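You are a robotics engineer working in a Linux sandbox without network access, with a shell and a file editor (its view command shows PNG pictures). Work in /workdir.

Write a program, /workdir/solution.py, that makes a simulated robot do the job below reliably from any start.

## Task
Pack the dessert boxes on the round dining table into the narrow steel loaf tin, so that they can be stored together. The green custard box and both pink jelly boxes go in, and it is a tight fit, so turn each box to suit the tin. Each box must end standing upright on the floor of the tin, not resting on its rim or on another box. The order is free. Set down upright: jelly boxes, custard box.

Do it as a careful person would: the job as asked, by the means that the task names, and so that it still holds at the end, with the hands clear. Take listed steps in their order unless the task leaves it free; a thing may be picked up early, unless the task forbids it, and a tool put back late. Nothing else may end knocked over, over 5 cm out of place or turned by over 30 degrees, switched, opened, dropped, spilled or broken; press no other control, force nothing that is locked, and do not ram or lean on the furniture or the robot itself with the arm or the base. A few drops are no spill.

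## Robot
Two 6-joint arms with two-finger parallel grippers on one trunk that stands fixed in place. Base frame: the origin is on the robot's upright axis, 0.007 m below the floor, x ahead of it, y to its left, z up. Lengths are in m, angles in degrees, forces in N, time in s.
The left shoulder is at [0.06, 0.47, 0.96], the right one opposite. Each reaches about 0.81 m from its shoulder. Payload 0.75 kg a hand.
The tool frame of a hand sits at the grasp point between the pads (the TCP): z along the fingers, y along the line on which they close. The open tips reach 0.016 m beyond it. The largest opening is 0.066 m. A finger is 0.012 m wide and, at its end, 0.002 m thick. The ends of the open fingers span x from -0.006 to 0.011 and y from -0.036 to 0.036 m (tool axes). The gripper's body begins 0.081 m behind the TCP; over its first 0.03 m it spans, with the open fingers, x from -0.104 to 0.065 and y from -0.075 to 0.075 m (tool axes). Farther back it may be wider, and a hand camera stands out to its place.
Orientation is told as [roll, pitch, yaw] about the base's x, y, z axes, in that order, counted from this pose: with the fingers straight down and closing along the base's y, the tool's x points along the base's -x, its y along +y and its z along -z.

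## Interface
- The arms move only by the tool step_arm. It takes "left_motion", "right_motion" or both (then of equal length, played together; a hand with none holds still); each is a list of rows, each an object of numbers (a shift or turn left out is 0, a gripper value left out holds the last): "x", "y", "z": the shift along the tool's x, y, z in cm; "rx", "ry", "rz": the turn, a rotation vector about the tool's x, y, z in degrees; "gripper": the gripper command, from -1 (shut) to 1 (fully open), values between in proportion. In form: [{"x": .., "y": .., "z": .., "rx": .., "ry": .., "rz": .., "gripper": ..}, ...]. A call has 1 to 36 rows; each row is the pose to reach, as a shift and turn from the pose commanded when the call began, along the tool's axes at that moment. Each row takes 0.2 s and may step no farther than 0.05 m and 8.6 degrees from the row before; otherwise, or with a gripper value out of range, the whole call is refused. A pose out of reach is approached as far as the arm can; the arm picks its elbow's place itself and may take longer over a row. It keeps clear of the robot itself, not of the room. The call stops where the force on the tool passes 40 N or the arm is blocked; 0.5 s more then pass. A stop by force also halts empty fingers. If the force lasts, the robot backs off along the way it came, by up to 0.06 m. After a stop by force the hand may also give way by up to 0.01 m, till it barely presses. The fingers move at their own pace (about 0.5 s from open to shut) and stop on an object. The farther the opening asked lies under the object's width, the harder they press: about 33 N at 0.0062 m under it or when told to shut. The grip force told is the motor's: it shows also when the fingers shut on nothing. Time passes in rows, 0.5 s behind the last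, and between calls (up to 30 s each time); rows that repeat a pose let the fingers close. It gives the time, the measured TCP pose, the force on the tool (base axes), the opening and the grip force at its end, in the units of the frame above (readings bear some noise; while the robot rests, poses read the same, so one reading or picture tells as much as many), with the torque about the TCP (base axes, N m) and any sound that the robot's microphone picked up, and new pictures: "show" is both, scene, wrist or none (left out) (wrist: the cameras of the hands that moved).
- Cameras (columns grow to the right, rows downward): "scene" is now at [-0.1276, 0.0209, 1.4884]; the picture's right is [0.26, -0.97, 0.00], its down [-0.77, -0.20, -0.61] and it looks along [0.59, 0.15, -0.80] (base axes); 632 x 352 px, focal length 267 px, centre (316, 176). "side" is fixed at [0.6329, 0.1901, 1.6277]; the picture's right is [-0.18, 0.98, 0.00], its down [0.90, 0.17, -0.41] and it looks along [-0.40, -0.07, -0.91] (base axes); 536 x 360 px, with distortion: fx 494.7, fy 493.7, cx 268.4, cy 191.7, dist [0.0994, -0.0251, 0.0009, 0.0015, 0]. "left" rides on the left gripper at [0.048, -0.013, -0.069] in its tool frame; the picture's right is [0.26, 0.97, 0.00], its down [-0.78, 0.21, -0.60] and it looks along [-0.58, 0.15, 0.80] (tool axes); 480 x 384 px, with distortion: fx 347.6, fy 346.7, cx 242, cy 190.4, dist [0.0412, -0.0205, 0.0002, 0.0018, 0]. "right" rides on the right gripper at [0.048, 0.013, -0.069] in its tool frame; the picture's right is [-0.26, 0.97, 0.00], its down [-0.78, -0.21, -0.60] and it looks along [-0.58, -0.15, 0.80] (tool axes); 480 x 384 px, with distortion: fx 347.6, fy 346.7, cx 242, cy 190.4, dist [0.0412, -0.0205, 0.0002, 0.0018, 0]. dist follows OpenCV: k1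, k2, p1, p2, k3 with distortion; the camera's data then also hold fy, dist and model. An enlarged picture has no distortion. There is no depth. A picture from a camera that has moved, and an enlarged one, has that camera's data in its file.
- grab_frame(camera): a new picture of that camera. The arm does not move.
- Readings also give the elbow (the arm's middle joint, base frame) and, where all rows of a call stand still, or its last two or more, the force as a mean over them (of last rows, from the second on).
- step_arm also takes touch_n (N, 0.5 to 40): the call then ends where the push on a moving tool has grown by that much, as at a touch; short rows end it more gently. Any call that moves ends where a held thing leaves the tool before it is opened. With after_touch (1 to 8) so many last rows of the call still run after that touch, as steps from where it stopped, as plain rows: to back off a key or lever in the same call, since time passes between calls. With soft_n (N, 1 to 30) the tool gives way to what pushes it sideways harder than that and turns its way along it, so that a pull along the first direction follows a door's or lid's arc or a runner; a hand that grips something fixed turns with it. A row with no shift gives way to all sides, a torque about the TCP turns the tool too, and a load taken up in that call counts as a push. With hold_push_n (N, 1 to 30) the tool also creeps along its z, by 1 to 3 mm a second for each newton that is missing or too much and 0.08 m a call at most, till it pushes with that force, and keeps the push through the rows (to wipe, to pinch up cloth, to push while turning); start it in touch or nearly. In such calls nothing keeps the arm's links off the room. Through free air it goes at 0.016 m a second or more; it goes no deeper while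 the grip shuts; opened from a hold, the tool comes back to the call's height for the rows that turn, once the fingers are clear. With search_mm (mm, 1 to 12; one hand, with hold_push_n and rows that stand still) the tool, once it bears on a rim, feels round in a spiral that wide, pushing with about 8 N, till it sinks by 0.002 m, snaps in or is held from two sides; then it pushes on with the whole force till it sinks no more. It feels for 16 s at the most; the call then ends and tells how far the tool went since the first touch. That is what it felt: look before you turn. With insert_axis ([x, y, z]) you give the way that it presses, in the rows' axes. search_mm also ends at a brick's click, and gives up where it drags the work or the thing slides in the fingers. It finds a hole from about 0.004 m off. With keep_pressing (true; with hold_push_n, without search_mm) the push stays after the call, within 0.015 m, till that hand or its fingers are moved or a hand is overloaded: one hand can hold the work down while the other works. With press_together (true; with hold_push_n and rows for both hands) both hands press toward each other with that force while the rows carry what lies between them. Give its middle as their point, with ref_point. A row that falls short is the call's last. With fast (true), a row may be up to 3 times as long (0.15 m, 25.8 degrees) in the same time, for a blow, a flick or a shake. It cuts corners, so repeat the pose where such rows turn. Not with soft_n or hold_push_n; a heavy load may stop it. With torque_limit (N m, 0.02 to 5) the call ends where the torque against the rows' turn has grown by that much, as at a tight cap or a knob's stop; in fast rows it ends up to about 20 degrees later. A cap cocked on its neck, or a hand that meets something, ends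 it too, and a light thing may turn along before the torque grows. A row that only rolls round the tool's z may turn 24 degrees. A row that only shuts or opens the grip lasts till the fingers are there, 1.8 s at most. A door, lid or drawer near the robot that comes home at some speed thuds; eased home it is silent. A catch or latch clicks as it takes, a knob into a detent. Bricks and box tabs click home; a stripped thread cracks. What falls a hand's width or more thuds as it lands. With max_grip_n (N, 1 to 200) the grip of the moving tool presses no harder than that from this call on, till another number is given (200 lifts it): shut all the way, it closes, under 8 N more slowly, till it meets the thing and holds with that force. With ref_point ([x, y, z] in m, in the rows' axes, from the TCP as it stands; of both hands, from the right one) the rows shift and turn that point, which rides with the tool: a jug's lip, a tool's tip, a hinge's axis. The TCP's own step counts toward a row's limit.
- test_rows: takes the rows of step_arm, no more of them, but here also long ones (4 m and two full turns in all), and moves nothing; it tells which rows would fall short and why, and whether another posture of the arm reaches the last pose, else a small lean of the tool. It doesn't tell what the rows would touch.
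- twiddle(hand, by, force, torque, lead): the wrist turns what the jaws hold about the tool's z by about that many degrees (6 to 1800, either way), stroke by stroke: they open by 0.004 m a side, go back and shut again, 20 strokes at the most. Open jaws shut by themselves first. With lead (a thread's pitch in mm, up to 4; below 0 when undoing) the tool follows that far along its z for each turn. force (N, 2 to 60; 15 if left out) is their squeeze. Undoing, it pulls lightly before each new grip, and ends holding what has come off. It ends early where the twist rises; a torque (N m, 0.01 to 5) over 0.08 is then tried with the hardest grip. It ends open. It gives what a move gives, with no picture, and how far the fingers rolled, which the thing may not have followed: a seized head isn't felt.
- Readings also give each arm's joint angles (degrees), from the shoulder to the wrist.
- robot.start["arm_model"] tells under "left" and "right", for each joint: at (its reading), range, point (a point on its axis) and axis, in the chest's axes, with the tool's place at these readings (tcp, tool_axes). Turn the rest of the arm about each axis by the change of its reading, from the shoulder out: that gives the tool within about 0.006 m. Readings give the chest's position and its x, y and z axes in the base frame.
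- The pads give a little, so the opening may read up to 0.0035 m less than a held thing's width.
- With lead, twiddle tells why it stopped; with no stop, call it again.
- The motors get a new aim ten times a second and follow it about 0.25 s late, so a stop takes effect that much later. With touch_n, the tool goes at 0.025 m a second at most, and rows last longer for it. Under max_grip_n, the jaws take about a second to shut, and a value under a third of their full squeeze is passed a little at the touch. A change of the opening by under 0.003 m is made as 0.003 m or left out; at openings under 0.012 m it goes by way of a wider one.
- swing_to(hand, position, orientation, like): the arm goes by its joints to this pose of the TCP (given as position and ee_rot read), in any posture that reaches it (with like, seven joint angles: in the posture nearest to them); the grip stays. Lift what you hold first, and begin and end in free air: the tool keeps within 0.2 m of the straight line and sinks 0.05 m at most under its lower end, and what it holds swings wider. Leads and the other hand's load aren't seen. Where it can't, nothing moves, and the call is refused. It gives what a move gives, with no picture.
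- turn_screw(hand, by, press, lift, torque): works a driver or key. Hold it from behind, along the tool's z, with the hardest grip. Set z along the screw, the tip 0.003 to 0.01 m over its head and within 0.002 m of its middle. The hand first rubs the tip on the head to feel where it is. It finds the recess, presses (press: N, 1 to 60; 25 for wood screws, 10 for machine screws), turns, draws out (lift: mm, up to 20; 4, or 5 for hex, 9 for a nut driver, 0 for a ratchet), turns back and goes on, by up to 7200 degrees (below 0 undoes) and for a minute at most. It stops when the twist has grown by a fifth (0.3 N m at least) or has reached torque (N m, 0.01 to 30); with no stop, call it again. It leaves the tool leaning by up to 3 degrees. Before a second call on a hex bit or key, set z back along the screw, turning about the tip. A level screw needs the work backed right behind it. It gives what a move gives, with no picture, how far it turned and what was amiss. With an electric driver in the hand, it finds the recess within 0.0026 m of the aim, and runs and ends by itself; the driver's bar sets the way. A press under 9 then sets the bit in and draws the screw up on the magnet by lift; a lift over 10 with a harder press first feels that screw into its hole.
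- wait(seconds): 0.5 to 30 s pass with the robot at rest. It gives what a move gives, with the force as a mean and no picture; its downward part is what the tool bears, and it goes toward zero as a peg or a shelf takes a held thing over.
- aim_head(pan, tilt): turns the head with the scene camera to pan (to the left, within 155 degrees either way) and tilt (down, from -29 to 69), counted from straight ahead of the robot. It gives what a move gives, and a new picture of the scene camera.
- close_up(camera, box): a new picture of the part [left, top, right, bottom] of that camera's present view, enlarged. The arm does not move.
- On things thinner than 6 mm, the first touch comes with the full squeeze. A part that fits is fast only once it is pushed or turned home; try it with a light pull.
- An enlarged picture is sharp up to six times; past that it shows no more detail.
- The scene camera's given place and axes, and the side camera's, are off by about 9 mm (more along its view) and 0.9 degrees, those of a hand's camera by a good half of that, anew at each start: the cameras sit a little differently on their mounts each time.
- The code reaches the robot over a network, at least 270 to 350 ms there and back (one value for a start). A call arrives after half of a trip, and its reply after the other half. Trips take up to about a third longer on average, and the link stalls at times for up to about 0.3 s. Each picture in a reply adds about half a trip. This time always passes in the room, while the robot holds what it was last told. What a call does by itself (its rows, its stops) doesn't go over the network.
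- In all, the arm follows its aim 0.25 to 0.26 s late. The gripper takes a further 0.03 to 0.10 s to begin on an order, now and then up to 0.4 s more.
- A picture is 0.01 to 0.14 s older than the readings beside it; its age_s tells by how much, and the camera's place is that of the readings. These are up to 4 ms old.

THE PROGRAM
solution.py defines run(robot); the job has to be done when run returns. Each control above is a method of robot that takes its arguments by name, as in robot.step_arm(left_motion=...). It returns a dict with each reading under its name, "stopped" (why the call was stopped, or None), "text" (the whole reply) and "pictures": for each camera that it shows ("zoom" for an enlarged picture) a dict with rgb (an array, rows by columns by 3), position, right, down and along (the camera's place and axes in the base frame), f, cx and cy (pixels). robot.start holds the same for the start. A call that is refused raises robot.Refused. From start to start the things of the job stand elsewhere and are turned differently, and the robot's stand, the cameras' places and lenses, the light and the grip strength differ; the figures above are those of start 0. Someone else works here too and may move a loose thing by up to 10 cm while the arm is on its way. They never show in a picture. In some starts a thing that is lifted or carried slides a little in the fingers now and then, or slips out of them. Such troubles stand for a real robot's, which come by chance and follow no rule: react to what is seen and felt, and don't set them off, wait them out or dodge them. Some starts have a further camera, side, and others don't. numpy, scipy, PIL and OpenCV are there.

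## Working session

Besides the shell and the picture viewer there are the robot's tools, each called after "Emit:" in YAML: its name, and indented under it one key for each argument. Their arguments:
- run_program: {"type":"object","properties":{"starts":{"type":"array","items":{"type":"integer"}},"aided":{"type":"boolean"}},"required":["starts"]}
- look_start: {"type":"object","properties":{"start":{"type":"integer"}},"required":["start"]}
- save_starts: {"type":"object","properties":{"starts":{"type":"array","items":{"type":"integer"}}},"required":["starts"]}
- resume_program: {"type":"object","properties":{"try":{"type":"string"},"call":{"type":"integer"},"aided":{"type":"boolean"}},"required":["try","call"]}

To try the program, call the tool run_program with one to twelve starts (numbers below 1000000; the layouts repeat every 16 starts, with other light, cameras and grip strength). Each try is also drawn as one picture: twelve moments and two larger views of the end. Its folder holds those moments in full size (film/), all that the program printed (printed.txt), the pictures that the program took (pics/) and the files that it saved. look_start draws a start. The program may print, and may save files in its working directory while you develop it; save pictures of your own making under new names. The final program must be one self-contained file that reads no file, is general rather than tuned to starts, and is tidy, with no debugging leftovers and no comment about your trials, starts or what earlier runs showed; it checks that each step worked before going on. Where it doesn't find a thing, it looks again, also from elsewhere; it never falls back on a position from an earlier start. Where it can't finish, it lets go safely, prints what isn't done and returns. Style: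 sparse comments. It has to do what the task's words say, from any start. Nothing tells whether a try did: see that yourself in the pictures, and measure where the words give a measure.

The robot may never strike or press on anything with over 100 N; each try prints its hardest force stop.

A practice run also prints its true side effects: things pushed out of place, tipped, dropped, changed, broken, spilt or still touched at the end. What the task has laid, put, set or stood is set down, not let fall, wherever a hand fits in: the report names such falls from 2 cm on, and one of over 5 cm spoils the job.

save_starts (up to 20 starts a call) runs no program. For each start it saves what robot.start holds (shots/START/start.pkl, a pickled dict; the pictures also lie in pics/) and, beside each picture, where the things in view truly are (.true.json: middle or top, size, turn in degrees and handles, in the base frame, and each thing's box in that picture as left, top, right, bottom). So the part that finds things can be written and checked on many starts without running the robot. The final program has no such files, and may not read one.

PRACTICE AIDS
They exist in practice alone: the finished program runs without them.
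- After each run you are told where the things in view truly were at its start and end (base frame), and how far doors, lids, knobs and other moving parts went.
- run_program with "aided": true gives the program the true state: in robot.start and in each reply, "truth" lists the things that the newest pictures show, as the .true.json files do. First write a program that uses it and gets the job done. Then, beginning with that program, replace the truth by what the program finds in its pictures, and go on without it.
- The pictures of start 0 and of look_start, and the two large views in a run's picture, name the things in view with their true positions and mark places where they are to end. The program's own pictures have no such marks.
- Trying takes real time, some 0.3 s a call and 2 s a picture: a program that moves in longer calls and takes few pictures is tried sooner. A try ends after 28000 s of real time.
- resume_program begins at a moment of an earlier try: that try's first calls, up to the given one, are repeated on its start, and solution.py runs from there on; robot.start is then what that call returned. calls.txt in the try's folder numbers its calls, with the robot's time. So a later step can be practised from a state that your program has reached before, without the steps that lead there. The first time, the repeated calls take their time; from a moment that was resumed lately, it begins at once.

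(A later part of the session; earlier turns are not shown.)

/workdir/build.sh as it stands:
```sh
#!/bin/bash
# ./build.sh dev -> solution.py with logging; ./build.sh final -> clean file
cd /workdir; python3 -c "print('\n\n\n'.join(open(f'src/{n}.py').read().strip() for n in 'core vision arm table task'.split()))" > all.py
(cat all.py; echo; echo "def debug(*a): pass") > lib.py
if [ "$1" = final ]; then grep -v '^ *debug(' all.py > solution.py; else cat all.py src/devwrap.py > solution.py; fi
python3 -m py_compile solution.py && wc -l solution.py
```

```bash
cd /workdir && cp solution.py final_v3.py && rm -rf src_v3 && cp -r src src_v3 && ./build.sh dev && cat tr.py cmd.py f2.py src/devwrap.py; tail -150 runs/021_start1011/calls.txt | cut -c1-170 | head -90
```

```text
1397 solution.py
import sys,pickle
from logs import *
run=sys.argv[1]; a,b=int(sys.argv[2]),int(sys.argv[3])
L=[x for x in pickle.load(open(f'runs/{run}/log.pkl','rb')) if x[0]!='note']
for n in range(a,b+1):
    name,kw,r=L[n]; s=[x for x in('left','right') if x+'_motion' in kw]
    if s: s=s[0]; print(n,'t%.1f'%r['t'],s[0],len(kw[s+'_motion']),np.array(r[s+'_position'])*1000,np.array(r[s+'_ee_rot']),'w%.1f'%(r[s+'_width']*1000),r[s+'_finger_force'],np.array(r[s+'_ft_force']),(r['stopped'] or '')[:17])
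    else: print(n,name,{k[0]:[np.round(np.r_[f[:3,3]*1000]).astype(int).tolist() for f in v] for k,v in truth_of(r.get('truth') or []).items()})
import sys,pickle
from lib import *
np.set_printoptions(precision=2,suppress=True,linewidth=170)
class R: pass
run=sys.argv[1]; a0,b0=int(sys.argv[2]),int(sys.argv[3])
L=[x for x in pickle.load(open(f'runs/{run}/log.pkl','rb')) if x[0]!='note']
r=R(); r.start=L[0][2]; A={s:Arm(r,s) for s in('left','right')}
for i,(n,k,rep) in enumerate(L):
    for s,a in A.items():
        if n=='step_arm' and s+'_motion' in k:
            w=k[s+'_motion'][-1]
            a.command=a.command@pose(turn([w['rx'],w['ry'],w['rz']]),np.array([w['x'],w['y'],w['z']])/100)
            a.read(rep)
            if rep['stopped']: a.command=a.pose.copy()
            if a0<=i<=b0: print(i,len(k[s+'_motion']),a.pose[:3,3]*1000,(a.command[:3,3]-a.pose[:3,3])*1000,a.joints(a.pose)[0],a.joints(a.command)[0]-a.joints(a.pose)[0],rep[s+"_ft_force"])
import pickle,glob,sys,numpy as np
from lib import *
np.set_printoptions(precision=2,suppress=True,linewidth=150)
class R: pass
D=[]
for run in sorted(sum((glob.glob(f'runs/{p}_*') for p in sys.argv[1:]),[])):
    L=[x for x in pickle.load(open(f'{run}/log.pkl','rb')) if x[0]!='note']
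    r=R(); r.start=L[0][2]; out=[]
    for side in ('left','right'):
        a=Arm(r,side); best=(0,)
        for i,(n,k,rep) in enumerate(L):
            if n=='step_arm' and side+'_motion' in k:
                a.read(rep); q,sp=a.joints(a.pose); f=np.linalg.norm(rep[side+'_ft_force'])
                D.append((sp,q[2],f))
                best=max(best,(round(f,1),i,round(sp*1000,1),round(q[2],1)))
        out.append(best)
    print(run[5:],*[tuple(map(float,o)) for o in out])
D=np.array(D)
for lo,hi in zip([-1,2,4,6,8,10,15,20,30,50],[2,4,6,8,10,15,20,30,50,500]):
    m=(D[:,0]*1000>=lo)&(D[:,0]*1000<hi)
    if m.any(): print(lo,hi,m.sum(),D[m,1].mean().round(1),np.percentile(D[m,2],[50,90,100]))


import pickle as _pickle, time as _time
_LOG=[]
import builtins as _b
_DBG=open('dbg.txt','w')
def print(*a):
    _b.print(*a,file=_DBG,flush=True)
    if str(a[0])[:1] not in ' P': _b.print(*a)
def NOTE(*a): _LOG.append(('note',a,None))
class _Proxy:
    def __init__(s,r): s._r=r; s.start=r.start; s.Refused=r.Refused; _LOG.append(('start',{},r.start))
    def __getattr__(s,n):
        f=getattr(s._r,n)
        def g(**kw):
            r=f(**kw); _LOG.append((n,kw,r))
            extra=[l for l in r['text'].split('\n') if 'sound' in l or 'heard' in l or 'stopped' in l]
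            if extra: print('!!',sum(x[0] not in ('note','start') for x in _LOG),extra)
            return r
        return g
_run=run
def run(robot):
    t=_time.process_time()
    try: _run(_Proxy(robot))
    finally:
        _pickle.dump(_LOG,open('log.pkl','wb'))
        print('cpu',round(_time.process_time()-t))
def debug(*a):
    def f(x):
        if isinstance(x,np.ndarray):
            if x.shape==(4,4): return '<%.0f %.0f %.0f y%.1f>'%(*(x[:3,3]*1000),heading(x))
            if x.shape==(6,): return '[%.1f %.1f %.1f|%.1f %.1f %.1f]'%(*(x[:3]*1000),*x[3:])
        return '%.3g'%x if isinstance(x,(float,np.floating)) else str(x)
    NOTE(*a); print(' #%d'%sum(x[0] not in ('note','start') for x in _LOG),*map(f,a))

_fb=Table.find_box
def _find_box(s,kind,spot,cover,without,earlier):
    r=_fb(s,kind,spot,cover,without,earlier)
    NOTE('find_box',dict(kind=kind,spot=spot,cover=cover,without=without,earlier=[(b.kind,b.frame) for b in earlier],boxes=[(b.kind,b.frame) for b in s.boxes],tin=s.tin,height=s.height,result=r and r.frame))
    return r
Table.find_box=_find_box
_bf=best_fit
def best_fit(view,outline,expected,spread,starts,**o):
    r=_bf(view,outline,expected,spread,starts,**o)
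    NOTE('best_fit',dict(frame=view.frame,kind=outline.kind,expected=expected,spread=spread,starts=starts,options=o,result=r.frame,support=r.support))
    return r
223 318.4 s step_arm
224 319.7 s step_arm
225 320.9 s step_arm
226 321.2 s grab_frame
227 323.4 s step_arm
228 324.7 s step_arm
229 325.9 s step_arm
230 327.1 s step_arm
231 327.5 s grab_frame
232 329.3 s step_arm
233 329.6 s grab_frame
234 331.6 s step_arm
235 332.0 s grab_frame
236 332.7 s close_up
237 333.8 s close_up
238 334.4 s close_up
239 334.9 s close_up
240 338.0 s step_arm
241 339.4 s step_arm
242 339.7 s grab_frame
243 341.7 s step_arm
244 342.8 s step_arm
245 344.2 s step_arm
246 346.7 s step_arm
247 347.9 s step_arm
248 349.2 s step_arm
249 350.4 s step_arm
250 350.7 s grab_frame
251 352.6 s step_arm
252 352.9 s grab_frame
253 354.5 s step_arm
254 355.8 s step_arm
255 357.0 s step_arm
256 358.4 s step_arm
257 359.6 s step_arm
258 360.9 s step_arm
259 362.1 s step_arm
260 363.4 s step_arm
261 364.8 s step_arm
262 366.1 s step_arm
263 367.3 s step_arm
264 368.3 s step_arm
265 369.5 s step_arm
266 371.0 s step_arm
267 372.7 s step_arm
268 377.7 s step_arm
269 379.3 s step_arm
270 379.6 s close_up
271 380.5 s close_up
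272 381.0 s close_up
273 381.5 s close_up
274 382.0 s close_up
275 390.9 s step_arm
276 391.2 s grab_frame
277 391.9 s close_up
278 393.9 s step_arm
279 394.3 s grab_frame
280 396.3 s step_arm
281 397.6 s step_arm
282 398.8 s step_arm
283 399.1 s grab_frame
284 401.3 s step_arm
285 402.5 s step_arm
286 403.7 s step_arm
287 404.1 s grab_frame
288 405.7 s step_arm
289 406.9 s step_arm
290 408.1 s step_arm
291 409.3 s step_arm
292 409.6 s grab_frame
293 411.9 s step_arm
294 412.1 s grab_frame
295 412.8 s close_up
296 413.8 s close_up
297 414.3 s close_up
298 414.9 s close_up
299 417.6 s step_arm
300 418.6 s step_arm
301 423.7 s step_arm
302 425.3 s step_arm
303 425.6 s close_up
304 426.5 s close_up
305 427.0 s close_up
306 427.6 s close_up
307 428.0 s close_up
308 436.9 s step_arm
309 437.2 s grab_frame
310 438.0 s close_up
311 440.0 s step_arm
312 440.3 s grab_frame
```

Emit:
run_program:
  starts: [1011,90909]
  aided: true

```text
start 1011: the program ran to its end; ended at 595 s after 429 calls; force stops 7, the hardest at 40 N; side effects: none; picture: runs/022_start1011/film.png
truly, at the start (base frame, m): jelly powder box middle [0.475, 0.153, 0.804], turned 0.0 degrees; loaf tin top [0.424, -0.067, 0.763], turned 0.0 degrees; jelly powder box middle [0.474, -0.287, 0.804], turned 0.0 degrees; custard powder box middle [0.555, -0.008, 0.824], turned -90.0 degrees; loaf tin middle [0.424, -0.067, 0.794], turned 0.0 degrees
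truly, at the end (base frame, m): jelly powder box middle [0.425, 0.004, 0.808], turned 1.0 degrees; loaf tin top [0.425, -0.067, 0.763], turned 0.0 degrees; jelly powder box middle [0.424, -0.138, 0.808], turned 0.0 degrees; custard powder box middle [0.423, -0.069, 0.828], turned -91.0 degrees
truly, parts that move: kitchen timer dial turns from 0 (shut) to 355 (open) degrees: 0 at the start, 0 to 0 on the way, 0 at the end
!! 139 ['stopped in row 7 (left hand): the force on the tool passed its limit at 40 N (the readings are from after the stop); the commanded pose is now the measured one']
!! 143 ['stopped in row 2 (left hand): the force on the tool passed its limit at 40 N (the readings are from after the stop); the commanded pose is now the measured one']
Looking again: stopped in row 7 (left hand): the force on the tool passed its limit at 40 N (the readings are from after the stop); the commanded pose is now the measured one
!! 199 ['stopped in row 2 (right hand): the force on the tool passed its limit at 40 N (the readings are from after the stop); the commanded pose is now the measured one']
Looking again: stopped in row 2 (right hand): the force on the tool passed its limit at 40 N (the readings are from after the stop); the commanded pose is now the measured one
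!! 250 ['stopped in row 8 (right hand): the force on the tool passed its limit at 40 N (the readings are from after the stop); the commanded pose is now the measured one']
!! 252 ['stopped in row 5 (right hand): the force on the tool passed its limit at 40 N (the readings are from after the stop); the commanded pose is now the measured one']
!! 257 ['stopped in row 4 (right hand): the force on the tool passed its limit at 40 N (the readings are from after the stop); the commanded pose is now the measured one']
Looking again: stopped in row 8 (right hand): the force on the tool passed its limit at 40 N (the readings are from after the stop); the commanded pose is now the measured one
!! 313 ['stopped in row 2 (right hand): the force on the tool passed its limit at 40 N (the readings are from after the stop); the commanded pose is now the measured one']
Looking again: stopped in row 2 (right hand): the force on the tool passed its limit at 40 N (the readings are from after the stop); the commanded pose is now the measured one
!! 360 ['stopped in row 7 (left hand): the held thing left the tool; the commanded pose is now the measured one']
Looking again: stopped in row 7 (left hand): the held thing left the tool; the commanded pose is now the measured one
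All three boxes stand in the tin.
cpu 73

start 90909: the program ran to its end; ended at 416 s after 285 calls; force stops 4, the hardest at 40 N; side effects: none; picture: runs/022_start90909/film.png
truly, at the start (base frame, m): jelly powder box middle [0.423, 0.349, 0.788], turned 5.0 degrees; loaf tin top [0.39, 0.126, 0.747], turned 5.0 degrees; jelly powder box middle [0.457, -0.09, 0.788], turned 5.0 degrees; custard powder box middle [0.515, 0.196, 0.808], turned -85.0 degrees; loaf tin middle [0.39, 0.126, 0.778], turned 5.0 degrees; kitchen timer dial middle [0.705, -0.05, 0.791], turned to 0.0 degrees (shut 0.0, open 355.0); kitchen timer middle [0.705, -0.05, 0.761], turned -85.0 degrees
truly, at the end (base frame, m): jelly powder box middle [0.383, 0.197, 0.792], turned 5.0 degrees; loaf tin top [0.391, 0.125, 0.747], turned 5.0 degrees; jelly powder box middle [0.395, 0.05, 0.792], turned 4.0 degrees; custard powder box middle [0.389, 0.124, 0.812], turned -86.0 degrees
truly, parts that move: kitchen timer dial turns from 0 (shut) to 355 (open) degrees: 0 at the start, 0 to 0 on the way, 0 at the end
!! 132 ['stopped in row 2 (left hand): the force on the tool passed its limit at 40 N (the readings are from after the stop); the commanded pose is now the measured one']
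!! 152 ['stopped in row 3 (left hand): the force on the tool passed its limit at 40 N (the readings are from after the stop); the commanded pose is now the measured one']
Looking again: stopped in row 3 (left hand): the force on the tool passed its limit at 40 N (the readings are from after the stop); the commanded pose is now the measured one
!! 153 ['stopped in row 6 (left hand): the force on the tool passed its limit at 40 N (the readings are from after the stop); the commanded pose is now the measured one']
Looking again: stopped in row 6 (left hand): the force on the tool passed its limit at 40 N (the readings are from after the stop); the commanded pose is now the measured one
!! 154 ['stopped in row 5 (left hand): the force on the tool passed its limit at 40 N (the readings are from after the stop); the commanded pose is now the measured one']
Looking again: stopped in row 5 (left hand): the force on the tool passed its limit at 40 N (the readings are from after the stop); the commanded pose is now the measured one
All three boxes stand in the tin.
cpu 41
```

```bash
cd /workdir && python cmd.py 022_start90909 112 160; grep -n . runs/022_start90909/dbg.txt | sed -n 1,200p | cut -c1-200 | awk -F'#' '{split($2,a," "); if (a[1]>=108 && a[1]<=175) print}'
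```

```text
112 19 [261.3 -44.2 905.8] [-1.19 -0.7  -0.86] [-69.43  48.18  43.76   2.25  91.23 -72.58] [-0.06 -0.39  0.87 -0.23 -0.88  0.1 ] [-10.9, 31.0, -4.6]
115 6 [307.9 -42.8 866.3] [ 0.36 -0.88 -0.31] [-64.52  51.92  44.14   0.95  84.41 -68.22] [ 0.23 -0.22  0.48 -0.67 -0.73  0.34] [-6.5, 12.3, 1.6]
117 2 [306.6 -43.3 865.6] [-0.61  0.68 -2.44] [-64.44  51.96  44.21   0.32  84.35 -68.07] [ 0.14  0.1   0.28 -0.48 -0.12  0.2 ] [-8.2, 16.1, 0.6]
118 2 [307.  -41.7 860.6] [-2.17 -0.67 -0.07] [-64.45  52.71  43.73   0.66  84.91 -68.12] [-0.02 -0.26  0.51 -0.6  -0.37  0.17] [-14.4, 30.8, -1.6]
119 2 [306.6 -41.2 857.7] [-1.72 -2.95 16.94] [-64.45  52.77  44.17   0.6   84.54 -68.11] [-0.06 -2.08  0.71 -0.64 -0.41  0.13] [13.8, -27.1, 0.0]
120 2 [306.1 -43.9 862.8] [-0.71 -2.76 20.95] [-64.54  52.78  43.17   0.41  85.07 -68.28] [-0.01 -2.58  0.91 -0.5  -0.55  0.26] [14.5, -29.5, -1.4]
122 5 [305.1 -42.  820.9] [-0.94  2.73 -5.46] [-64.48  54.07  48.8    0.21  77.91 -68.23] [ 0.26  0.18  0.72 -0.64 -0.28  0.52] [2.1, -6.0, 5.4]
123 2 [306.6 -40.7 812.7] [-0.18 -0.5  -0.8 ] [-64.16  55.8   47.04  -0.16  79.17 -67.91] [ 0.1   0.05  0.06 -0.4  -0.22  0.45] [-14.9, 29.6, 1.0]
124 2 [308.1 -43.  815.5] [-1.56 -1.88  3.  ] [-64.15  56.07  45.94  -0.08  79.64 -67.73] [-0.11 -0.83  1.03 -0.32 -1.05  0.22] [-12.3, 25.8, 0.1]
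125 2 [307.7 -42.3 812.3] [-1.75 -3.06 15.97] [-64.19  56.    46.72   0.01  78.9  -67.79] [-0.19 -2.29  1.34 -0.31 -0.74  0.1 ] [13.3, -27.0, -1.4]
127 1 [305.2 -40.4 808.8] [ 0.75 -4.96 19.47] [-64.38  56.03  47.36   0.14  78.83 -68.  ] [ 0.   -2.32  0.7  -0.44 -0.66  0.32] [-5.4, 10.6, -0.8]
131 8 [306.1 -42.9 894.5] [ 0.23 -3.24 27.31] [-64.39  54.22  34.37   0.1   94.06 -67.97] [ 0.02 -2.89  0.28 -0.4  -0.38  0.21] [-1.7, 3.5, -10.4]
132 2 [305.3 -41.6 901.6] [0. 0. 0.] [-64.39  52.93  35.48   0.05  93.83 -67.97] [0. 0. 0. 0. 0. 0.] [-12.8, 26.5, -5.9]
133 1 [305.3 -41.6 901.6] [0. 0. 0.] [-64.39  52.93  35.48   0.05  93.83 -67.97] [0. 0. 0. 0. 0. 0.] [-13.0, 25.9, -5.5]
134 19 [305.6 -44.4 897. ] [ 0.04  0.71 -3.08] [-64.4   57.9   26.81  -0.19  99.45 -68.47] [ 0.08  1.2  -1.73 -0.14  1.27 -0.  ] [3.0, -7.3, 4.1]
135 19 [306.1 -45.8 839.7] [-1.1   3.08 -8.14] [-64.37  58.05  37.46  -0.34  88.28 -68.49] [ 0.08  0.97 -0.28 -0.13  0.65  0.11] [3.4, -7.2, 5.8]
137 3 [305.8 -44.3 829.3] [-2.3   2.79 -7.02] [-64.33  59.15  37.33  -0.32  88.15 -68.44] [-0.15  0.43  0.57  0.17  0.04 -0.  ] [2.5, -4.8, 3.5]
138 3 [305.9 -44.1 822.3] [-2.71  2.66 -8.22] [-64.37  59.22  38.55  -0.17  86.71 -68.39] [-0.23  0.46  0.74  0.28 -0.21 -0.13] [3.2, -6.4, 5.2]
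140 2 [306.  -43.9 819.1] [-2.81  2.46 -7.52] [-64.37  59.47  38.66  -0.13  86.43 -68.39] [-0.23  0.36  0.8   0.24 -0.26 -0.14] [0.9, -1.4, 4.4]
141 2 [305.9 -43.9 816.9] [-2.71  2.46 -7.82] [-64.37  59.59  38.86  -0.13  86.12 -68.39] [-0.22  0.41  0.76  0.24 -0.27 -0.13] [2.5, -3.4, 5.2]
142 2 [306.1 -44.2 814.8] [-2.91  2.76 -8.22] [-64.36  59.72  38.99  -0.17  85.76 -68.37] [-0.24  0.44  0.79  0.28 -0.23 -0.15] [4.1, -6.3, 4.2]
143 2 [306.3 -44.3 812.2] [-3.11  2.86 -8.12] [-64.34  59.96  39.04  -0.16  85.48 -68.36] [-0.25  0.38  0.89  0.28 -0.27 -0.17] [3.6, -6.1, 5.3]
144 2 [306.1 -44.3 809.8] [-2.91  2.86 -8.22] [-64.36  60.07  39.27  -0.17  85.13 -68.38] [-0.24  0.43  0.79  0.28 -0.23 -0.15] [2.8, -5.2, 4.7]
145 2 [306.6 -44.9 809.1] [ -3.41   3.46 -10.02] [-64.36  60.24  39.07  -0.11  85.04 -68.39] [-0.24  0.45  1.12  0.22 -0.44 -0.14] [2.9, -5.4, 6.4]
146 2 [305.8 -45.4 808.4] [ -2.61   3.96 -11.82] [-64.45  60.2   39.28  -0.14  84.77 -68.27] [-0.15  0.68  1.02  0.25 -0.48 -0.26] [6.2, -15.0, 10.5]
147 2 [305.8 -45.8 808.3] [ -2.61   4.36 -14.22] [-64.53  60.24  39.2    0.05  84.73 -68.28] [-0.07  0.82  1.21  0.06 -0.74 -0.25] [-0.9, 1.2, 12.0]
148 1 [305.6 -43.8 808.3] [-2.41  2.36 -3.72] [-64.49  60.19  39.33   0.14  85.16 -68.35] [-0.11  0.1   0.57 -0.03  0.12 -0.18] [-3.6, 7.5, 1.6]
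149 1 [305.2 -43.6 808.4] [-2.01  2.16 -3.82] [-64.5   60.23  39.25   0.08  85.33 -68.34] [-0.1   0.07  0.65  0.03 -0.05 -0.19] [-9.0, 20.6, -0.6]
150 3 [303.8 -41.  816.1] [ 1.62 -5.09 23.99] [-64.55  59.71  38.83   0.18  87.09 -68.38] [-0.05 -2.24 -0.33 -0.07  0.36 -0.14] [-1.1, 2.6, -9.2]
151 12 [306.6 -45.6 870.2] [ 1.11 -2.67 22.19] [-64.47  59.51  28.81   0.12  96.58 -68.29] [ 0.02 -2.51  0.57 -0.11 -0.37 -0.19] [-2.1, 4.3, -8.5]
152 36 [306.4 -45.7 875.4] [0. 0. 0.] [-64.46  58.55  29.67   0.03  96.17 -68.3 ] [0. 0. 0. 0. 0. 0.] [-12.8, 26.4, -4.4]
153 36 [305.1 -42.9 876.7] [0. 0. 0.] [-64.48  57.62  31.27   0.08  95.92 -68.31] [0. 0. 0. 0. 0. 0.] [-14.7, 29.5, -2.6]
154 36 [302.7 -38.7 871.2] [0. 0. 0.] [-64.45  56.78  34.01  -0.09  94.95 -68.35] [0. 0. 0. 0. 0. 0.] [-14.1, 30.6, -2.8]
155 36 [ 278.7  530.5 1043.1] [3.18 2.39 6.3 ] [ 15.94 -24.36 117.24  -0.55  88.11  15.76] [-0.45  0.56 -1.64  0.93  0.91 -0.59] [-10.6, -2.4, -8.7]
156 2 [ 277.3  571.7 1049.7] [ 4.35 -0.67  7.69] [ 25.87 -21.59 113.78  -0.96  89.27  25.88] [-1.37  0.2  -1.65  0.96  0.75 -1.44] [-9.6, -6.2, -9.0]
157 1 [ 277.7  571.6 1049.8] [ 3.95 -0.57  7.59] [ 25.73 -21.56 113.74  -0.87  89.24  25.84] [-1.24  0.17 -1.6   0.87  0.78 -1.4 ] [-1.7, 0.9, -0.4]
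158 5 [ 279.7 -568.9 1050.7] [ 5.17 -1.13  8.53] [-24.54 -21.16 113.26   0.38  89.72 -24.34] [ 1.1  -0.04 -1.61 -1.03  0.16  0.86] [-8.8, 5.3, -6.0]
160 12 [ 279.7  571.3 1054.9] [-1.56 -1.91  7.35] [ 24.94 -22.79 113.75  -0.24  88.17  99.25] [-1.25 -1.29 -0.36  1.19  0.37 -0.68] [10.1, 4.4, 5.7]
57: #108 tin <390 125 779 y94.0> 1 8
58: #109 box custard <515 194 810 y94.0> 1 0.156
59: #110 box jelly <306 -45 788 y3.7> 1 0.0816
60: #111 box jelly <381 196 796 y-175.8> 0.988 0.495
61: #111 PLAN jelly 5.18 left 0 0 0.018 0 -1 <395 52 793 y4.0>
62: #113 sight [5.2 1.9 -0.9|0.8 -0.2 -0.1] 0.97 5.91
63: #114 moved [0.1 -0.1 0.0|-0.1 -0.1 -0.0] 1 5.21
64: #116 approach 0.053 [-2.2 -0.2 1.1|0.3 0.2 -0.0] 1 2.92 0.0246
65: #121 approach 0.048 [0.4 0.0 -0.1|0.3 0.7 0.1] 1 3.46 0.0235
66: #126 approach 0 [-0.1 -0.9 -0.9|0.0 -0.9 -0.2] 1 4 0.0279
67: #126 bias [-1.1 -1.5 1.6|-1.4 0.3 0.3]
68: #128 hold [2.8 1.3 3.2|-2.1 -1.3 -0.5] 1 3.5 0.0273
69: #130 box custard <515 194 809 y94.1> 1 0.0612
71: #136 hold [-0.1 -0.4 0.1|-0.4 0.1 -0.0] 1 3.5 0.0273
72: #137 lower 0.0213 [0.2 -0.0 -1.1|0.1 0.3 0.1]
73: #138 lower 0.012 [0.4 0.1 1.2|-0.0 0.1 -0.0]
74: #139 hold [0.0 -0.1 -0.0|-0.1 -0.0 0.0] 1 3.5 0.0273
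75: #147 touch 11.6 10 7.8 5.7 3.1 0.7 -0 -0.7 -0.8 [0.4 -1.8 -0.8|-0.3 -0.2 -0.3]
82: #167 tin <391 125 779 y94.1> 0.987 8
83: #168 box custard <516 194 810 y94.1> 0.995 0.208
84: #169 box jelly <306 -42 789 y3.6> 1 0.189
85: #170 box jelly <383 196 795 y-175.8> 0.992 0.597
86: #170 PLAN jelly 9.13 left 180 -20 0.003 0 -1 <396 52 793 y4.1>
87: #172 sight [4.2 0.7 1.2|-0.3 -0.5 -0.4] 1 4
88: #173 moved [-0.4 0.3 0.7|-0.2 -0.1 0.4] 0.992 5.25
```

```bash
cd /workdir && python cmd.py 022_start1011 112 260; cut -c1-200 runs/022_start1011/dbg.txt | grep -i -E 'plan|grip|way'
```

```text
112 1 [420.7   3.6 849.6] [-0.4   0.   -0.51] [-58.71  45.14  63.71  22.71  58.79 108.03] [-0.06 -0.12  0.37  0.19 -0.37 -0.17] [2.0, -2.5, 2.4]
113 3 [420.8   2.7 862.2] [ 1.79 -2.57 23.15] [-58.8   44.46  62.5   22.48  60.65 108.42] [ 0.04 -2.35  0.16 -0.05 -0.12  0.36] [2.6, -3.9, -8.0]
114 5 [420.6   3.1 909.9] [ 2.7  -1.44 22.85] [-58.65  41.62  58.27  20.67  67.19 112.22] [ 0.08 -2.04 -0.25  0.26 -0.09 -0.04] [7.7, -12.2, -4.3]
115 29 [ 285.6  469.5 1077. ] [-4.51 -1.04  3.24] [  2.3  -25.49 111.67  -2.72  93.53   2.34] [-0.92 -1.21  0.25  0.78  0.33 -1.14] [11.3, -1.6, 4.9]
116 1 [ 285.5  469.6 1077. ] [-4.41 -1.14  3.24] [  2.32 -25.45 111.64  -2.72  93.61   2.06] [-0.95 -1.24  0.28  0.77  0.25 -0.86] [10.6, -0.6, 3.1]
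122 18 [547.7  21.7 964.6] [ 0.96 -3.62 -1.03] [-29.76  46.73  54.49 -61.71  56.72 -96.11] [-0.34  0.33 -0.28 -0.2  -0.87  0.41] [-21.6, 12.7, 0.4]
125 5 [555.3 -10.8 929.2] [-0.75 -1.59 -1.63] [-32.06  55.88  44.12 -61.36  55.56 -99.49] [-0.24  0.02  0.15  0.21 -0.44 -0.14] [-25.2, 17.1, 0.8]
127 2 [552.1 -10.2 921.1] [-0.27  1.18 -2.96] [-32.06  56.31  44.61 -61.54  56.07 -99.49] [ 0.07 -0.02  0.51 -0.08 -0.1   0.07] [-16.8, 9.1, 3.3]
128 2 [552.6  -9.8 921.7] [0.96 1.68 9.06] [-31.97  56.38  44.41 -61.64  56.25 -99.72] [ 0.15 -1.17  0.77 -0.2  -0.27  0.51] [1.6, -1.9, 0.1]
130 5 [553.9  -8.6 878.8] [ 0.68  2.24 -5.07] [-31.82  59.61  46.62 -65.37  53.68 -93.3 ] [ 0.17  0.    1.01 -0.71 -0.58  1.16] [-5.8, 3.4, 5.0]
131 2 [554.6  -8.7 873.9] [ 1.45  1.58 -0.89] [-31.78  60.16  46.6  -65.98  53.38 -92.51] [ 0.17 -0.08  0.43 -0.41 -0.31  0.75] [-26.7, 14.2, 5.1]
133 1 [555.   -8.6 874.4] [ 1.05  1.48 -1.39] [-31.73  60.16  46.62 -66.22  53.37 -92.18] [ 0.12 -0.08  0.41 -0.17 -0.3   0.42] [-22.9, 12.4, 5.5]
139 9 [552.   -5.2 890.2] [0. 0. 0.] [ -31.61   59.68   42.78  -60.3    57.78 -102.02] [0. 0. 0. 0. 0. 0.] [9.9, -5.2, 0.7]
140 1 [551.5  -4.9 888.6] [ 0.5 -0.3  1.6] [ -31.62   59.54   43.39  -60.58   57.48 -101.69] [ 0.01  0.14 -0.6   0.28  0.29 -0.33] [10.8, -5.0, 1.2]
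141 2 [549.3  -3.3 885.7] [ 3.56 -2.65 30.73] [ -31.62   59.47   43.68  -59.88   57.97 -102.91] [ 0.01 -1.7  -1.89  0.51  0.81 -0.89] [1.8, -1.1, -10.4]
142 3 [551.2  -5.2 896.6] [ 3.97 -2.24 36.85] [ -31.62   59.36   42.06  -59.57   58.67 -104.04] [ 0.02 -2.23 -1.87  0.57  0.64 -0.58] [5.0, -4.9, -11.5]
143 2 [552.   -3.9 901.5] [0. 0. 0.] [ -31.6    58.52   42.61  -59.01   58.37 -103.43] [0. 0. 0. 0. 0. 0.] [-28.1, 16.9, -0.9]
144 1 [552.   -3.9 901.5] [0. 0. 0.] [ -31.6    58.52   42.61  -59.01   58.37 -103.43] [0. 0. 0. 0. 0. 0.] [-29.0, 17.1, -1.4]
145 4 [555.   -6.5 892.2] [ 2.15 -0.97 19.58] [-31.6   58.67  45.54 -63.48  55.03 -96.77] [ 0.06 -1.43 -0.38 -0.11  0.14  0.01] [24.0, -14.5, -6.2]
146 2 [555.8  -8.1 896.9] [ 2.94 -1.45 28.87] [-31.62  58.6   45.19 -64.12  55.01 -96.23] [ 0.08 -1.75 -1.43  0.5   0.71 -0.66] [-6.6, 2.8, -9.4]
147 2 [556.3  -8.2 899.7] [ 2.85 -1.09 32.04] [-31.63  58.54  44.65 -63.48  55.27 -96.98] [ 0.12 -2.05 -1.35  0.43  0.78 -0.52] [0.4, -0.8, -10.6]
148 2 [556.3  -8.2 899.7] [ 1.55 -0.07 30.9 ] [-31.62  58.59  44.54 -63.43  55.35 -96.85] [ 0.14 -2.42 -0.5   0.29  0.7  -0.47] [25.3, -15.2, -9.3]
149 2 [556.2  -8.2 899.8] [ 2.43  0.17 33.07] [-31.63  58.55  44.59 -63.44  55.34 -96.84] [ 0.16 -2.66 -0.35  0.21  0.44 -0.45] [8.9, -7.7, -10.9]
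151 2 [556.2  -7.8 898.2] [ 0.99 -0.38 10.66] [-31.62  58.57  44.78 -63.39  55.21 -96.14] [ 0.02 -0.76 -0.38  0.31  0.22 -0.46] [-6.2, 3.2, -2.9]
152 3 [556.3  -7.9 898.6] [ 0.95 -0.36 -0.9 ] [-31.61  58.6   44.69 -63.45  55.26 -95.84] [-0.04  0.17 -0.24  0.22 -0.24 -0.32] [-21.1, 12.7, 1.0]
153 3 [557.   -7.4 887.7] [-0.13 -0.62 -2.49] [-31.61  59.58  44.61 -63.44  54.86 -95.76] [-0.11  0.18 -0.    0.16 -0.27 -0.33] [-4.4, 4.9, 2.1]
155 2 [557.4  -7.7 887.7] [-0.53 -0.32 -4.99] [-31.64  59.62  44.51 -63.38  54.73 -95.74] [-0.08  0.35  0.16 -0.08 -0.27 -0.03] [2.3, -0.3, 2.9]
156 2 [556.9  -7.5 883.7] [-0.03 -0.52 -3.49] [-31.64  59.95  44.54 -63.4   54.74 -95.69] [-0.08  0.24  0.19 -0.24 -0.4   0.22] [-8.8, 5.3, 2.5]
157 2 [557.5  -7.8 881.4] [-0.63 -0.22 -3.69] [-31.66  60.18  44.59 -63.69  54.4  -95.37] [-0.06  0.23  0.19 -0.13 -0.19  0.2 ] [-5.5, 5.2, 3.1]
158 2 [557.2  -7.6 877.3] [-0.33 -0.42 -2.09] [-31.64  60.55  44.6  -63.84  54.38 -95.1 ] [-0.07  0.09  0.22 -0.16 -0.28  0.23] [-14.0, 9.5, 3.2]
159 2 [557.8  -7.8 876.6] [-0.93 -0.22 -3.89] [-31.65  60.68  44.54 -63.97  54.2  -94.82] [-0.07  0.19  0.32 -0.2  -0.22  0.24] [-5.9, 3.7, 2.8]
160 2 [557.4  -8.  874.7] [-0.53 -0.02 -4.49] [-31.66  60.84  44.66 -64.27  54.14 -94.34] [-0.06  0.26  0.23 -0.07 -0.27  0.06] [-4.8, 2.8, 2.8]
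161 2 [557.8  -8.3 874.5] [-0.93  0.28 -6.79] [-31.66  60.9   44.7  -64.56  53.97 -94.04] [-0.06  0.44  0.22  0.05 -0.22  0.04] [-9.7, 6.6, 4.7]
162 2 [558.   -8.3 874.5] [-1.13  0.28 -9.29] [-31.64  60.89  44.78 -64.74  53.88 -94.01] [-0.07  0.69  0.15  0.06 -0.24  0.3 ] [-13.3, 9.9, 4.9]
163 1 [558.2  -8.2 874.4] [-1.33  0.18  1.31] [-31.61  60.98  44.62 -64.72  53.99 -94.25] [-0.11 -0.39  0.2   0.77  0.13 -0.68] [10.5, -5.1, -0.6]
164 1 [558.2  -8.1 874.4] [-1.33  0.08  1.31] [-31.63  60.9   44.72 -64.62  53.89 -94.41] [-0.09 -0.3   0.09  0.66  0.22 -0.52] [11.5, -8.2, -1.2]
165 3 [556.5  -7.1 888. ] [ 1.46 -2.1  24.81] [-31.59  59.46  44.77 -63.44  54.95 -96.47] [-0.12 -1.93 -0.52  0.56  0.18 -0.32] [-2.8, 0.3, -9.5]
166 5 [559.4  -8.8 933.2] [ 0.26 -1.4  26.01] [ -31.61   57.28   40.38  -59.76   57.8  -103.16] [-0.14 -1.99 -0.57  0.52  0.1  -0.15] [-1.3, 0.7, -8.7]
167 26 [ 279.8  468.5 1078. ] [-0.32  0.38  5.4 ] [  2.05 -27.53 112.98  -2.66  92.83   1.82] [-1.49 -0.12 -0.98  1.75  0.82 -1.22] [12.2, -0.6, 8.0]
168 1 [ 279.4  470.  1077.7] [ 0.08 -1.12  5.7 ] [  2.09 -27.67 113.14  -2.27  92.71   1.88] [-1.53  0.02 -1.13  1.36  0.94 -1.28] [11.4, 1.8, 8.1]
174 17 [555.  -33.  956.1] [-1.79  0.8   4.07] [28.01 50.96 47.15 58.94 63.76 95.04] [ 0.21 -1.09  1.41  0.26 -0.89 -0.48] [-21.6, -13.5, 0.8]
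177 5 [557.6  -1.9 919.2] [-2.24  1.76  2.63] [31.05 55.62 45.46 60.   56.61 95.18] [ 0.32 -0.85  1.2   0.2  -0.83 -0.46] [-18.2, -11.7, 2.8]
179 2 [553.5  -1.8 904.9] [-1.5   2.21 28.89] [31.3  55.72 47.84 60.96 55.39 92.91] [ 0.33 -3.29  1.51  0.27 -0.89 -0.37] [29.4, 15.9, -4.9]
180 2 [553.7   0.1 910.5] [-1.    1.35 31.83] [31.48 55.26 47.82 61.   55.02 93.24] [ 0.21 -3.49  1.48  0.43 -0.79 -0.75] [21.6, 12.1, -6.8]
181 2 [553.4   0.4 911.3] [-0.27 -0.42 33.03] [31.5  55.15 47.99 61.28 54.95 92.99] [ 0.02 -3.57  1.38  0.29 -0.45 -0.82] [13.0, 8.4, -7.2]
182 2 [553.7   0.1 915.6] [-0.1  -0.93 30.21] [31.48 54.66 48.21 61.27 54.85 92.69] [-0.06 -3.2   1.12  0.25 -0.23 -0.66] [10.2, 6.7, -6.5]
184 5 [554.4  -0.8 879.5] [-2.66 -3.28 -4.37] [31.34 57.19 50.82 65.59 52.18 85.31] [-0.08 -0.78  2.25  0.67 -0.66 -1.33] [6.5, 3.9, 5.6]
185 2 [553.8  -1.9 861.9] [-1.87 -1.48  2.55] [31.32 58.94 50.29 65.26 52.16 85.45] [-0.05 -0.97  1.59  0.76 -0.3  -1.11] [-26.2, -16.3, 3.5]
186 2 [553.5  -1.6 861.6] [-1.06  0.17 14.5 ] [31.34 58.98 50.32 65.41 52.17 85.48] [ 0.03 -1.92  1.42  0.65 -0.2  -0.96] [-10.9, -6.6, -0.8]
187 2 [553.6  -1.2 862.9] [ 0.48  0.93 27.13] [31.36 58.99 50.01 65.17 52.34 86.1 ] [ 0.01 -2.98  1.41  0.79 -0.26 -1.35] [0.8, -0.4, -5.8]
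189 2 [552.   -1.2 861.1] [-2.12 -0.27 28.94] [31.44 59.04 50.05 64.77 52.55 85.72] [ 0.1  -3.86  2.51  0.34 -0.32 -1.  ] [22.1, 14.5, -9.1]
190 2 [551.5  -0.9 866.1] [-1.74 -0.45 28.41] [31.55 58.41 50.14 64.01 52.6  86.71] [ 0.09 -3.93  2.85  0.74 -0.76 -1.63] [28.9, 17.9, -9.0]
192 1 [550.1  -1.9 865.2] [-0.34  0.55 29.31] [31.55 57.96 51.25 64.5  52.25 85.68] [ 0.1  -3.48  1.74  0.25 -0.4  -0.6 ] [23.7, 15.0, -2.0]
198 9 [552.    0.4 965.9] [-2.13 -1.28 44.14] [ 31.64  52.86  41.15  54.99  60.56 102.26] [ 0.01 -4.    0.34  0.01 -0.06  0.14] [-0.9, 0.9, -11.0]
199 2 [551.9  -2.  977.8] [0. 0. 0.] [ 31.56  51.28  41.95  54.51  60.35 102.59] [0. 0. 0. 0. 0. 0.] [-16.0, -9.5, -3.9]
200 1 [551.9  -2.1 977.8] [0.  0.1 0. ] [ 31.56  51.26  41.98  54.52  60.35 102.57] [ 0.01  0.02 -0.04 -0.01  0.    0.02] [-14.8, -8.5, -4.9]
201 3 [551.8  -1.  971.4] [ 0.28  0.53 -2.43] [ 31.56  52.32  41.08  54.6   60.91 102.89] [-0.02  0.35 -0.09  0.37 -0.05 -0.18] [-21.1, -11.9, -2.9]
202 8 [552.6   0.3 896.9] [-0.95 -1.57 -8.98] [31.51 56.51 47.85 61.45 54.93 90.74] [-0.01  0.16  1.24  0.43 -0.75 -0.36] [6.3, 2.6, 4.0]
203 2 [551.2  -0.8 889.4] [ 0.2   0.29 16.05] [31.54 56.56 49.1  61.95 54.26 90.09] [ 0.11 -2.03  1.15  0.05 -0.68 -0.01] [24.0, 14.4, -5.1]
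204 2 [551.1  -1.5 888.6] [ 1.16  1.87 23.2 ] [31.5  56.49 49.3  61.89 54.23 90.37] [ 0.16 -2.18  0.25 -0.2  -0.34  0.03] [12.4, 7.0, -7.9]
205 2 [549.6  -0.2 888.2] [ 3.06  1.11 27.12] [31.69 56.49 49.28 61.63 54.23 90.47] [ 0.   -2.33 -0.08 -0.2  -0.24  0.05] [6.0, 4.1, -10.1]
207 3 [552.4   0.2 887.9] [ 1.24 -2.44 -4.11] [31.64 56.57 49.5  62.46 53.32 88.67] [-0.17  0.07  0.5  -0.04 -0.38 -0.21] [-8.6, -5.8, 0.2]
208 3 [550.8  -0.2 877.2] [ 1.36 -2.91 -3.48] [31.66 57.58 49.33 62.39 53.55 88.93] [-0.24  0.07  0.38 -0.08 -0.17 -0.31] [-29.6, -17.0, 1.4]
210 2 [550.9  -0.  877.4] [ 1.25 -3.11 -6.18] [31.68 57.54 49.39 62.44 53.43 88.58] [-0.26  0.33  0.37  0.05 -0.17 -0.27] [-3.0, -2.4, 1.4]
211 2 [550.8   0.1 877.1] [ 1.35 -3.21 -8.38] [31.67 57.61 49.35 62.6  53.5  88.35] [-0.25  0.48  0.45  0.07 -0.37 -0.33] [-4.1, -2.7, 3.5]
212 2 [550.7   0.3 874.8] [ 1.45 -3.41 -8.58] [31.68 57.87 49.3  62.76 53.45 87.95] [-0.26  0.46  0.53  0.09 -0.44 -0.24] [1.4, 0.3, 2.4]
213 2 [550.2  -0.2 868.9] [ 1.95 -2.91 -5.18] [31.64 58.46 49.15 62.74 53.57 87.98] [-0.22  0.1   0.72  0.29 -0.69 -0.56] [-16.2, -9.7, 2.2]
214 2 [550.6   0.2 869.5] [ 1.55 -3.31 -8.28] [31.65 58.4  49.3  63.1  53.33 87.36] [-0.24  0.41  0.59  0.1  -0.56 -0.23] [3.9, 2.4, 2.5]
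215 2 [550.9   0.3 867.9] [ 1.25 -3.41 -9.18] [31.66 58.55 49.32 63.22 53.14 87.17] [-0.25  0.49  0.58  0.16 -0.49 -0.33] [1.8, 0.6, 3.0]
216 2 [551.3   0.3 865.4] [ 0.85 -3.41 -9.18] [31.65 58.81 49.38 63.56 52.92 86.74] [-0.23  0.49  0.54 -0.01 -0.38 -0.2 ] [2.6, 1.1, 3.9]
217 2 [551.4   0.4 865.3] [  0.75  -3.51 -11.58] [31.63 58.87 49.32 63.68 52.95 86.72] [-0.21  0.67  0.6   0.05 -0.53 -0.46] [-3.6, -3.2, 4.3]
218 2 [551.8   0.4 865.1] [  0.35  -3.51 -13.88] [31.57 58.97 49.33 64.11 52.93 86.59] [-0.15  0.82  0.59 -0.21 -0.61 -0.61] [-7.5, -5.4, 5.4]
219 2 [552.    0.4 865. ] [  0.15  -3.51 -16.28] [31.54 58.98 49.45 64.44 52.84 86.41] [-0.12  1.07  0.46 -0.36 -0.63 -0.71] [-7.4, -5.9, 6.2]
220 1 [552.1   0.3 865. ] [ 0.05 -3.41 -5.78] [31.52 59.01 49.38 64.4  52.9  86.56] [-0.11 -0.01  0.53 -1.05 -0.23  0.33] [-3.3, -0.1, 1.3]
221 1 [551.7  -0.4 863.4] [ 0.45 -2.71 -4.18] [31.54 58.99 49.49 63.93 52.88 86.96] [-0.12  0.01  0.42 -0.59 -0.21 -0.06] [-8.7, -4.5, 1.5]
222 3 [551.9  -0.6 879.5] [ 2.16 -1.34 15.63] [31.56 57.39 49.42 62.72 53.46 88.66] [-0.14 -1.62  0.33 -0.43 -0.03 -0.02] [25.4, 17.0, -8.2]
223 4 [550.4  -1.6 916.2] [ 3.46 -0.14 22.84] [31.54 54.46 47.68 59.31 56.25 94.62] [-0.13 -1.56 -0.89 -0.48  0.21  0.38] [-3.8, -1.2, -8.3]
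224 22 [ 283.6 -469.7 1078.5] [-0.92 -0.54  1.72] [ -2.26 -26.4  112.05   2.65  93.25  -2.11] [ 1.43 -0.47 -0.02 -1.76 -0.05  1.41] [12.7, 1.3, 7.7]
225 1 [ 283.6 -470.1 1077.9] [-0.92 -0.14  2.32] [ -2.28 -26.48 112.22   2.55  93.06  -2.14] [ 1.45 -0.39 -0.18 -1.67  0.15  1.44] [11.9, -0.2, 6.9]
231 18 [549.  -32.  966.3] [  1.9    2.05 -10.07] [29.12 47.11 51.31 56.28 60.57 96.83] [ 0.15  1.4  -0.95 -0.32 -0.17  0.38] [-24.8, -15.5, -0.2]
234 7 [560.5   2.1 918.3] [  0.63   0.82 -10.  ] [31.23 57.51 41.84 58.85 57.6  96.56] [ 0.13  0.89 -0.08 -0.14 -0.61  0.05] [-27.1, -17.2, 1.1]
236 5 [555.9   2.4 905. ] [ 0.21 -0.35 16.48] [31.57 57.07 45.02 59.8  55.91 95.11] [ 0.07 -2.29  1.7   0.33 -1.01 -1.11] [34.1, 18.9, -5.8]
237 2 [555.9   1.6 913.5] [ 0.65 -1.01 16.66] [31.59 55.44 46.88 60.43 54.82 93.49] [-0.07 -1.86  0.81  0.13 -0.29 -0.53] [23.9, 14.4, -3.5]
239 5 [553.7   2.  878.4] [ -1.06  -3.19 -16.71] [31.54 57.95 49.43 64.98 52.77 86.28] [-0.06  0.95  0.71 -0.43 -0.53 -0.01] [6.0, 1.9, 4.5]
240 2 [553.7   1.3 863.1] [  0.86  -1.02 -10.97] [31.55 59.51 48.87 64.61 52.61 86.88] [ 0.05  1.02 -0.48 -0.94 -0.42  0.46] [-25.9, -16.4, 4.8]
241 2 [555.2   1.7 863.9] [ -0.56  -1.11 -10.07] [31.63 59.6  48.3  63.8  52.44 87.72] [-0.02  0.95 -0.31 -0.46  0.05 -0.11] [-27.0, -16.3, 3.7]
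242 2 [554.8   2.4 867.3] [ 0.89 -2.45 -9.37] [31.61 59.65 47.58 63.48 53.16 88.08] [-0.15  0.59  0.42  0.1  -0.5  -0.8 ] [-20.3, -11.8, 4.0]
244 1 [554.6   2.5 867.4] [ 1.09 -2.55 -9.47] [31.62 59.59 47.74 63.68 53.1  87.85] [-0.15  0.64  0.27 -0.09 -0.44 -0.57] [-20.3, -11.9, 3.4]
250 10 [552.2  -1.6 892.2] [0. 0. 0.] [31.46 58.44 43.44 57.1  58.31 98.44] [0. 0. 0. 0. 0. 0.] [14.0, 7.2, 0.7]
251 1 [552.2  -1.6 892.2] [0. 0. 0.] [31.46 58.44 43.44 57.1  58.31 98.44] [0. 0. 0. 0. 0. 0.] [12.8, 7.6, 1.1]
252 5 [550.6  -1.  872.5] [0. 0. 0.] [31.63 58.72 47.22 60.23 55.07 91.86] [0. 0. 0. 0. 0. 0.] [-17.5, -10.3, -0.8]
253 1 [550.7  -1.1 872.5] [-0.1  0.1  0. ] [31.62 58.73 47.2  60.23 55.08 91.86] [ 0.01 -0.01  0.02  0.01 -0.02 -0.  ] [-17.7, -9.0, -0.7]
254 3 [548.   -2.7 877. ] [ 3.62  2.56 30.34] [31.59 58.09 47.21 59.16 56.2  94.05] [ 0.04 -2.13 -1.06 -0.49  0.34  0.6 ] [6.5, 4.6, -11.9]
255 3 [551.8  -0.8 895.9] [ 2.11  2.69 29.72] [31.56 57.42 45.13 58.17 57.1  95.5 ] [ 0.14 -2.36 -0.37 -0.14 -0.17 -0.  ] [-3.3, -0.8, -12.4]
257 4 [553.2  -1.7 892.8] [0. 0. 0.] [31.52 57.15 46.35 58.81 55.88 93.62] [0. 0. 0. 0. 0. 0.] [-25.0, -14.5, -2.3]
258 1 [553.1  -1.4 893.2] [ 0.1 -0.3 -0.4] [31.53 57.14 46.36 58.93 55.86 93.58] [-0.01  0.01 -0.01 -0.11  0.01  0.04] [-21.8, -12.3, -1.7]
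259 2 [553.1  -1.2 893.6] [ 0.1 -0.5 -3.3] [31.52 57.17 46.29 59.05 55.92 93.33] [-0.01  0.18  0.18 -0.05 -0.2  -0.02] [-18.5, -11.7, -0.9]
260 2 [553.1  -0.6 894.2] [ 0.1 -1.1 -6.4] [31.54 57.2  46.24 59.31 55.89 92.83] [-0.02  0.34  0.33 -0.14 -0.32  0.16] [-3.8, -3.1, 2.3]
 #8 PLAN jelly 1.77 right 0 0 0.018 0 -1 <426 -152 795 y-1.0>
 #65 PLAN jelly 7.76 left 180 -20 0.003 0 1 <428 -6 795 y-1.0>
 #121 PLAN custard 9.9 left 0 -60 0.018 0 0 <427 -79 815 y89.0>
 #173 PLAN custard 12 right 180 -60 0.018 0 0 <427 -79 815 y89.0>
 #230 PLAN custard 15.8 right 180 -60 0.018 0 0 <427 -79 815 y89.0>
 #285 PLAN custard 17.9 right 180 -60 0.018 0 0 <427 -79 815 y89.0>
 #339 PLAN custard 18.4 left 0 -65 0.018 0 0 <427 -79 815 y89.0>
 #368 PLAN custard 17 left 0 -60 0.018 0 0 <427 -79 815 y89.0>
```

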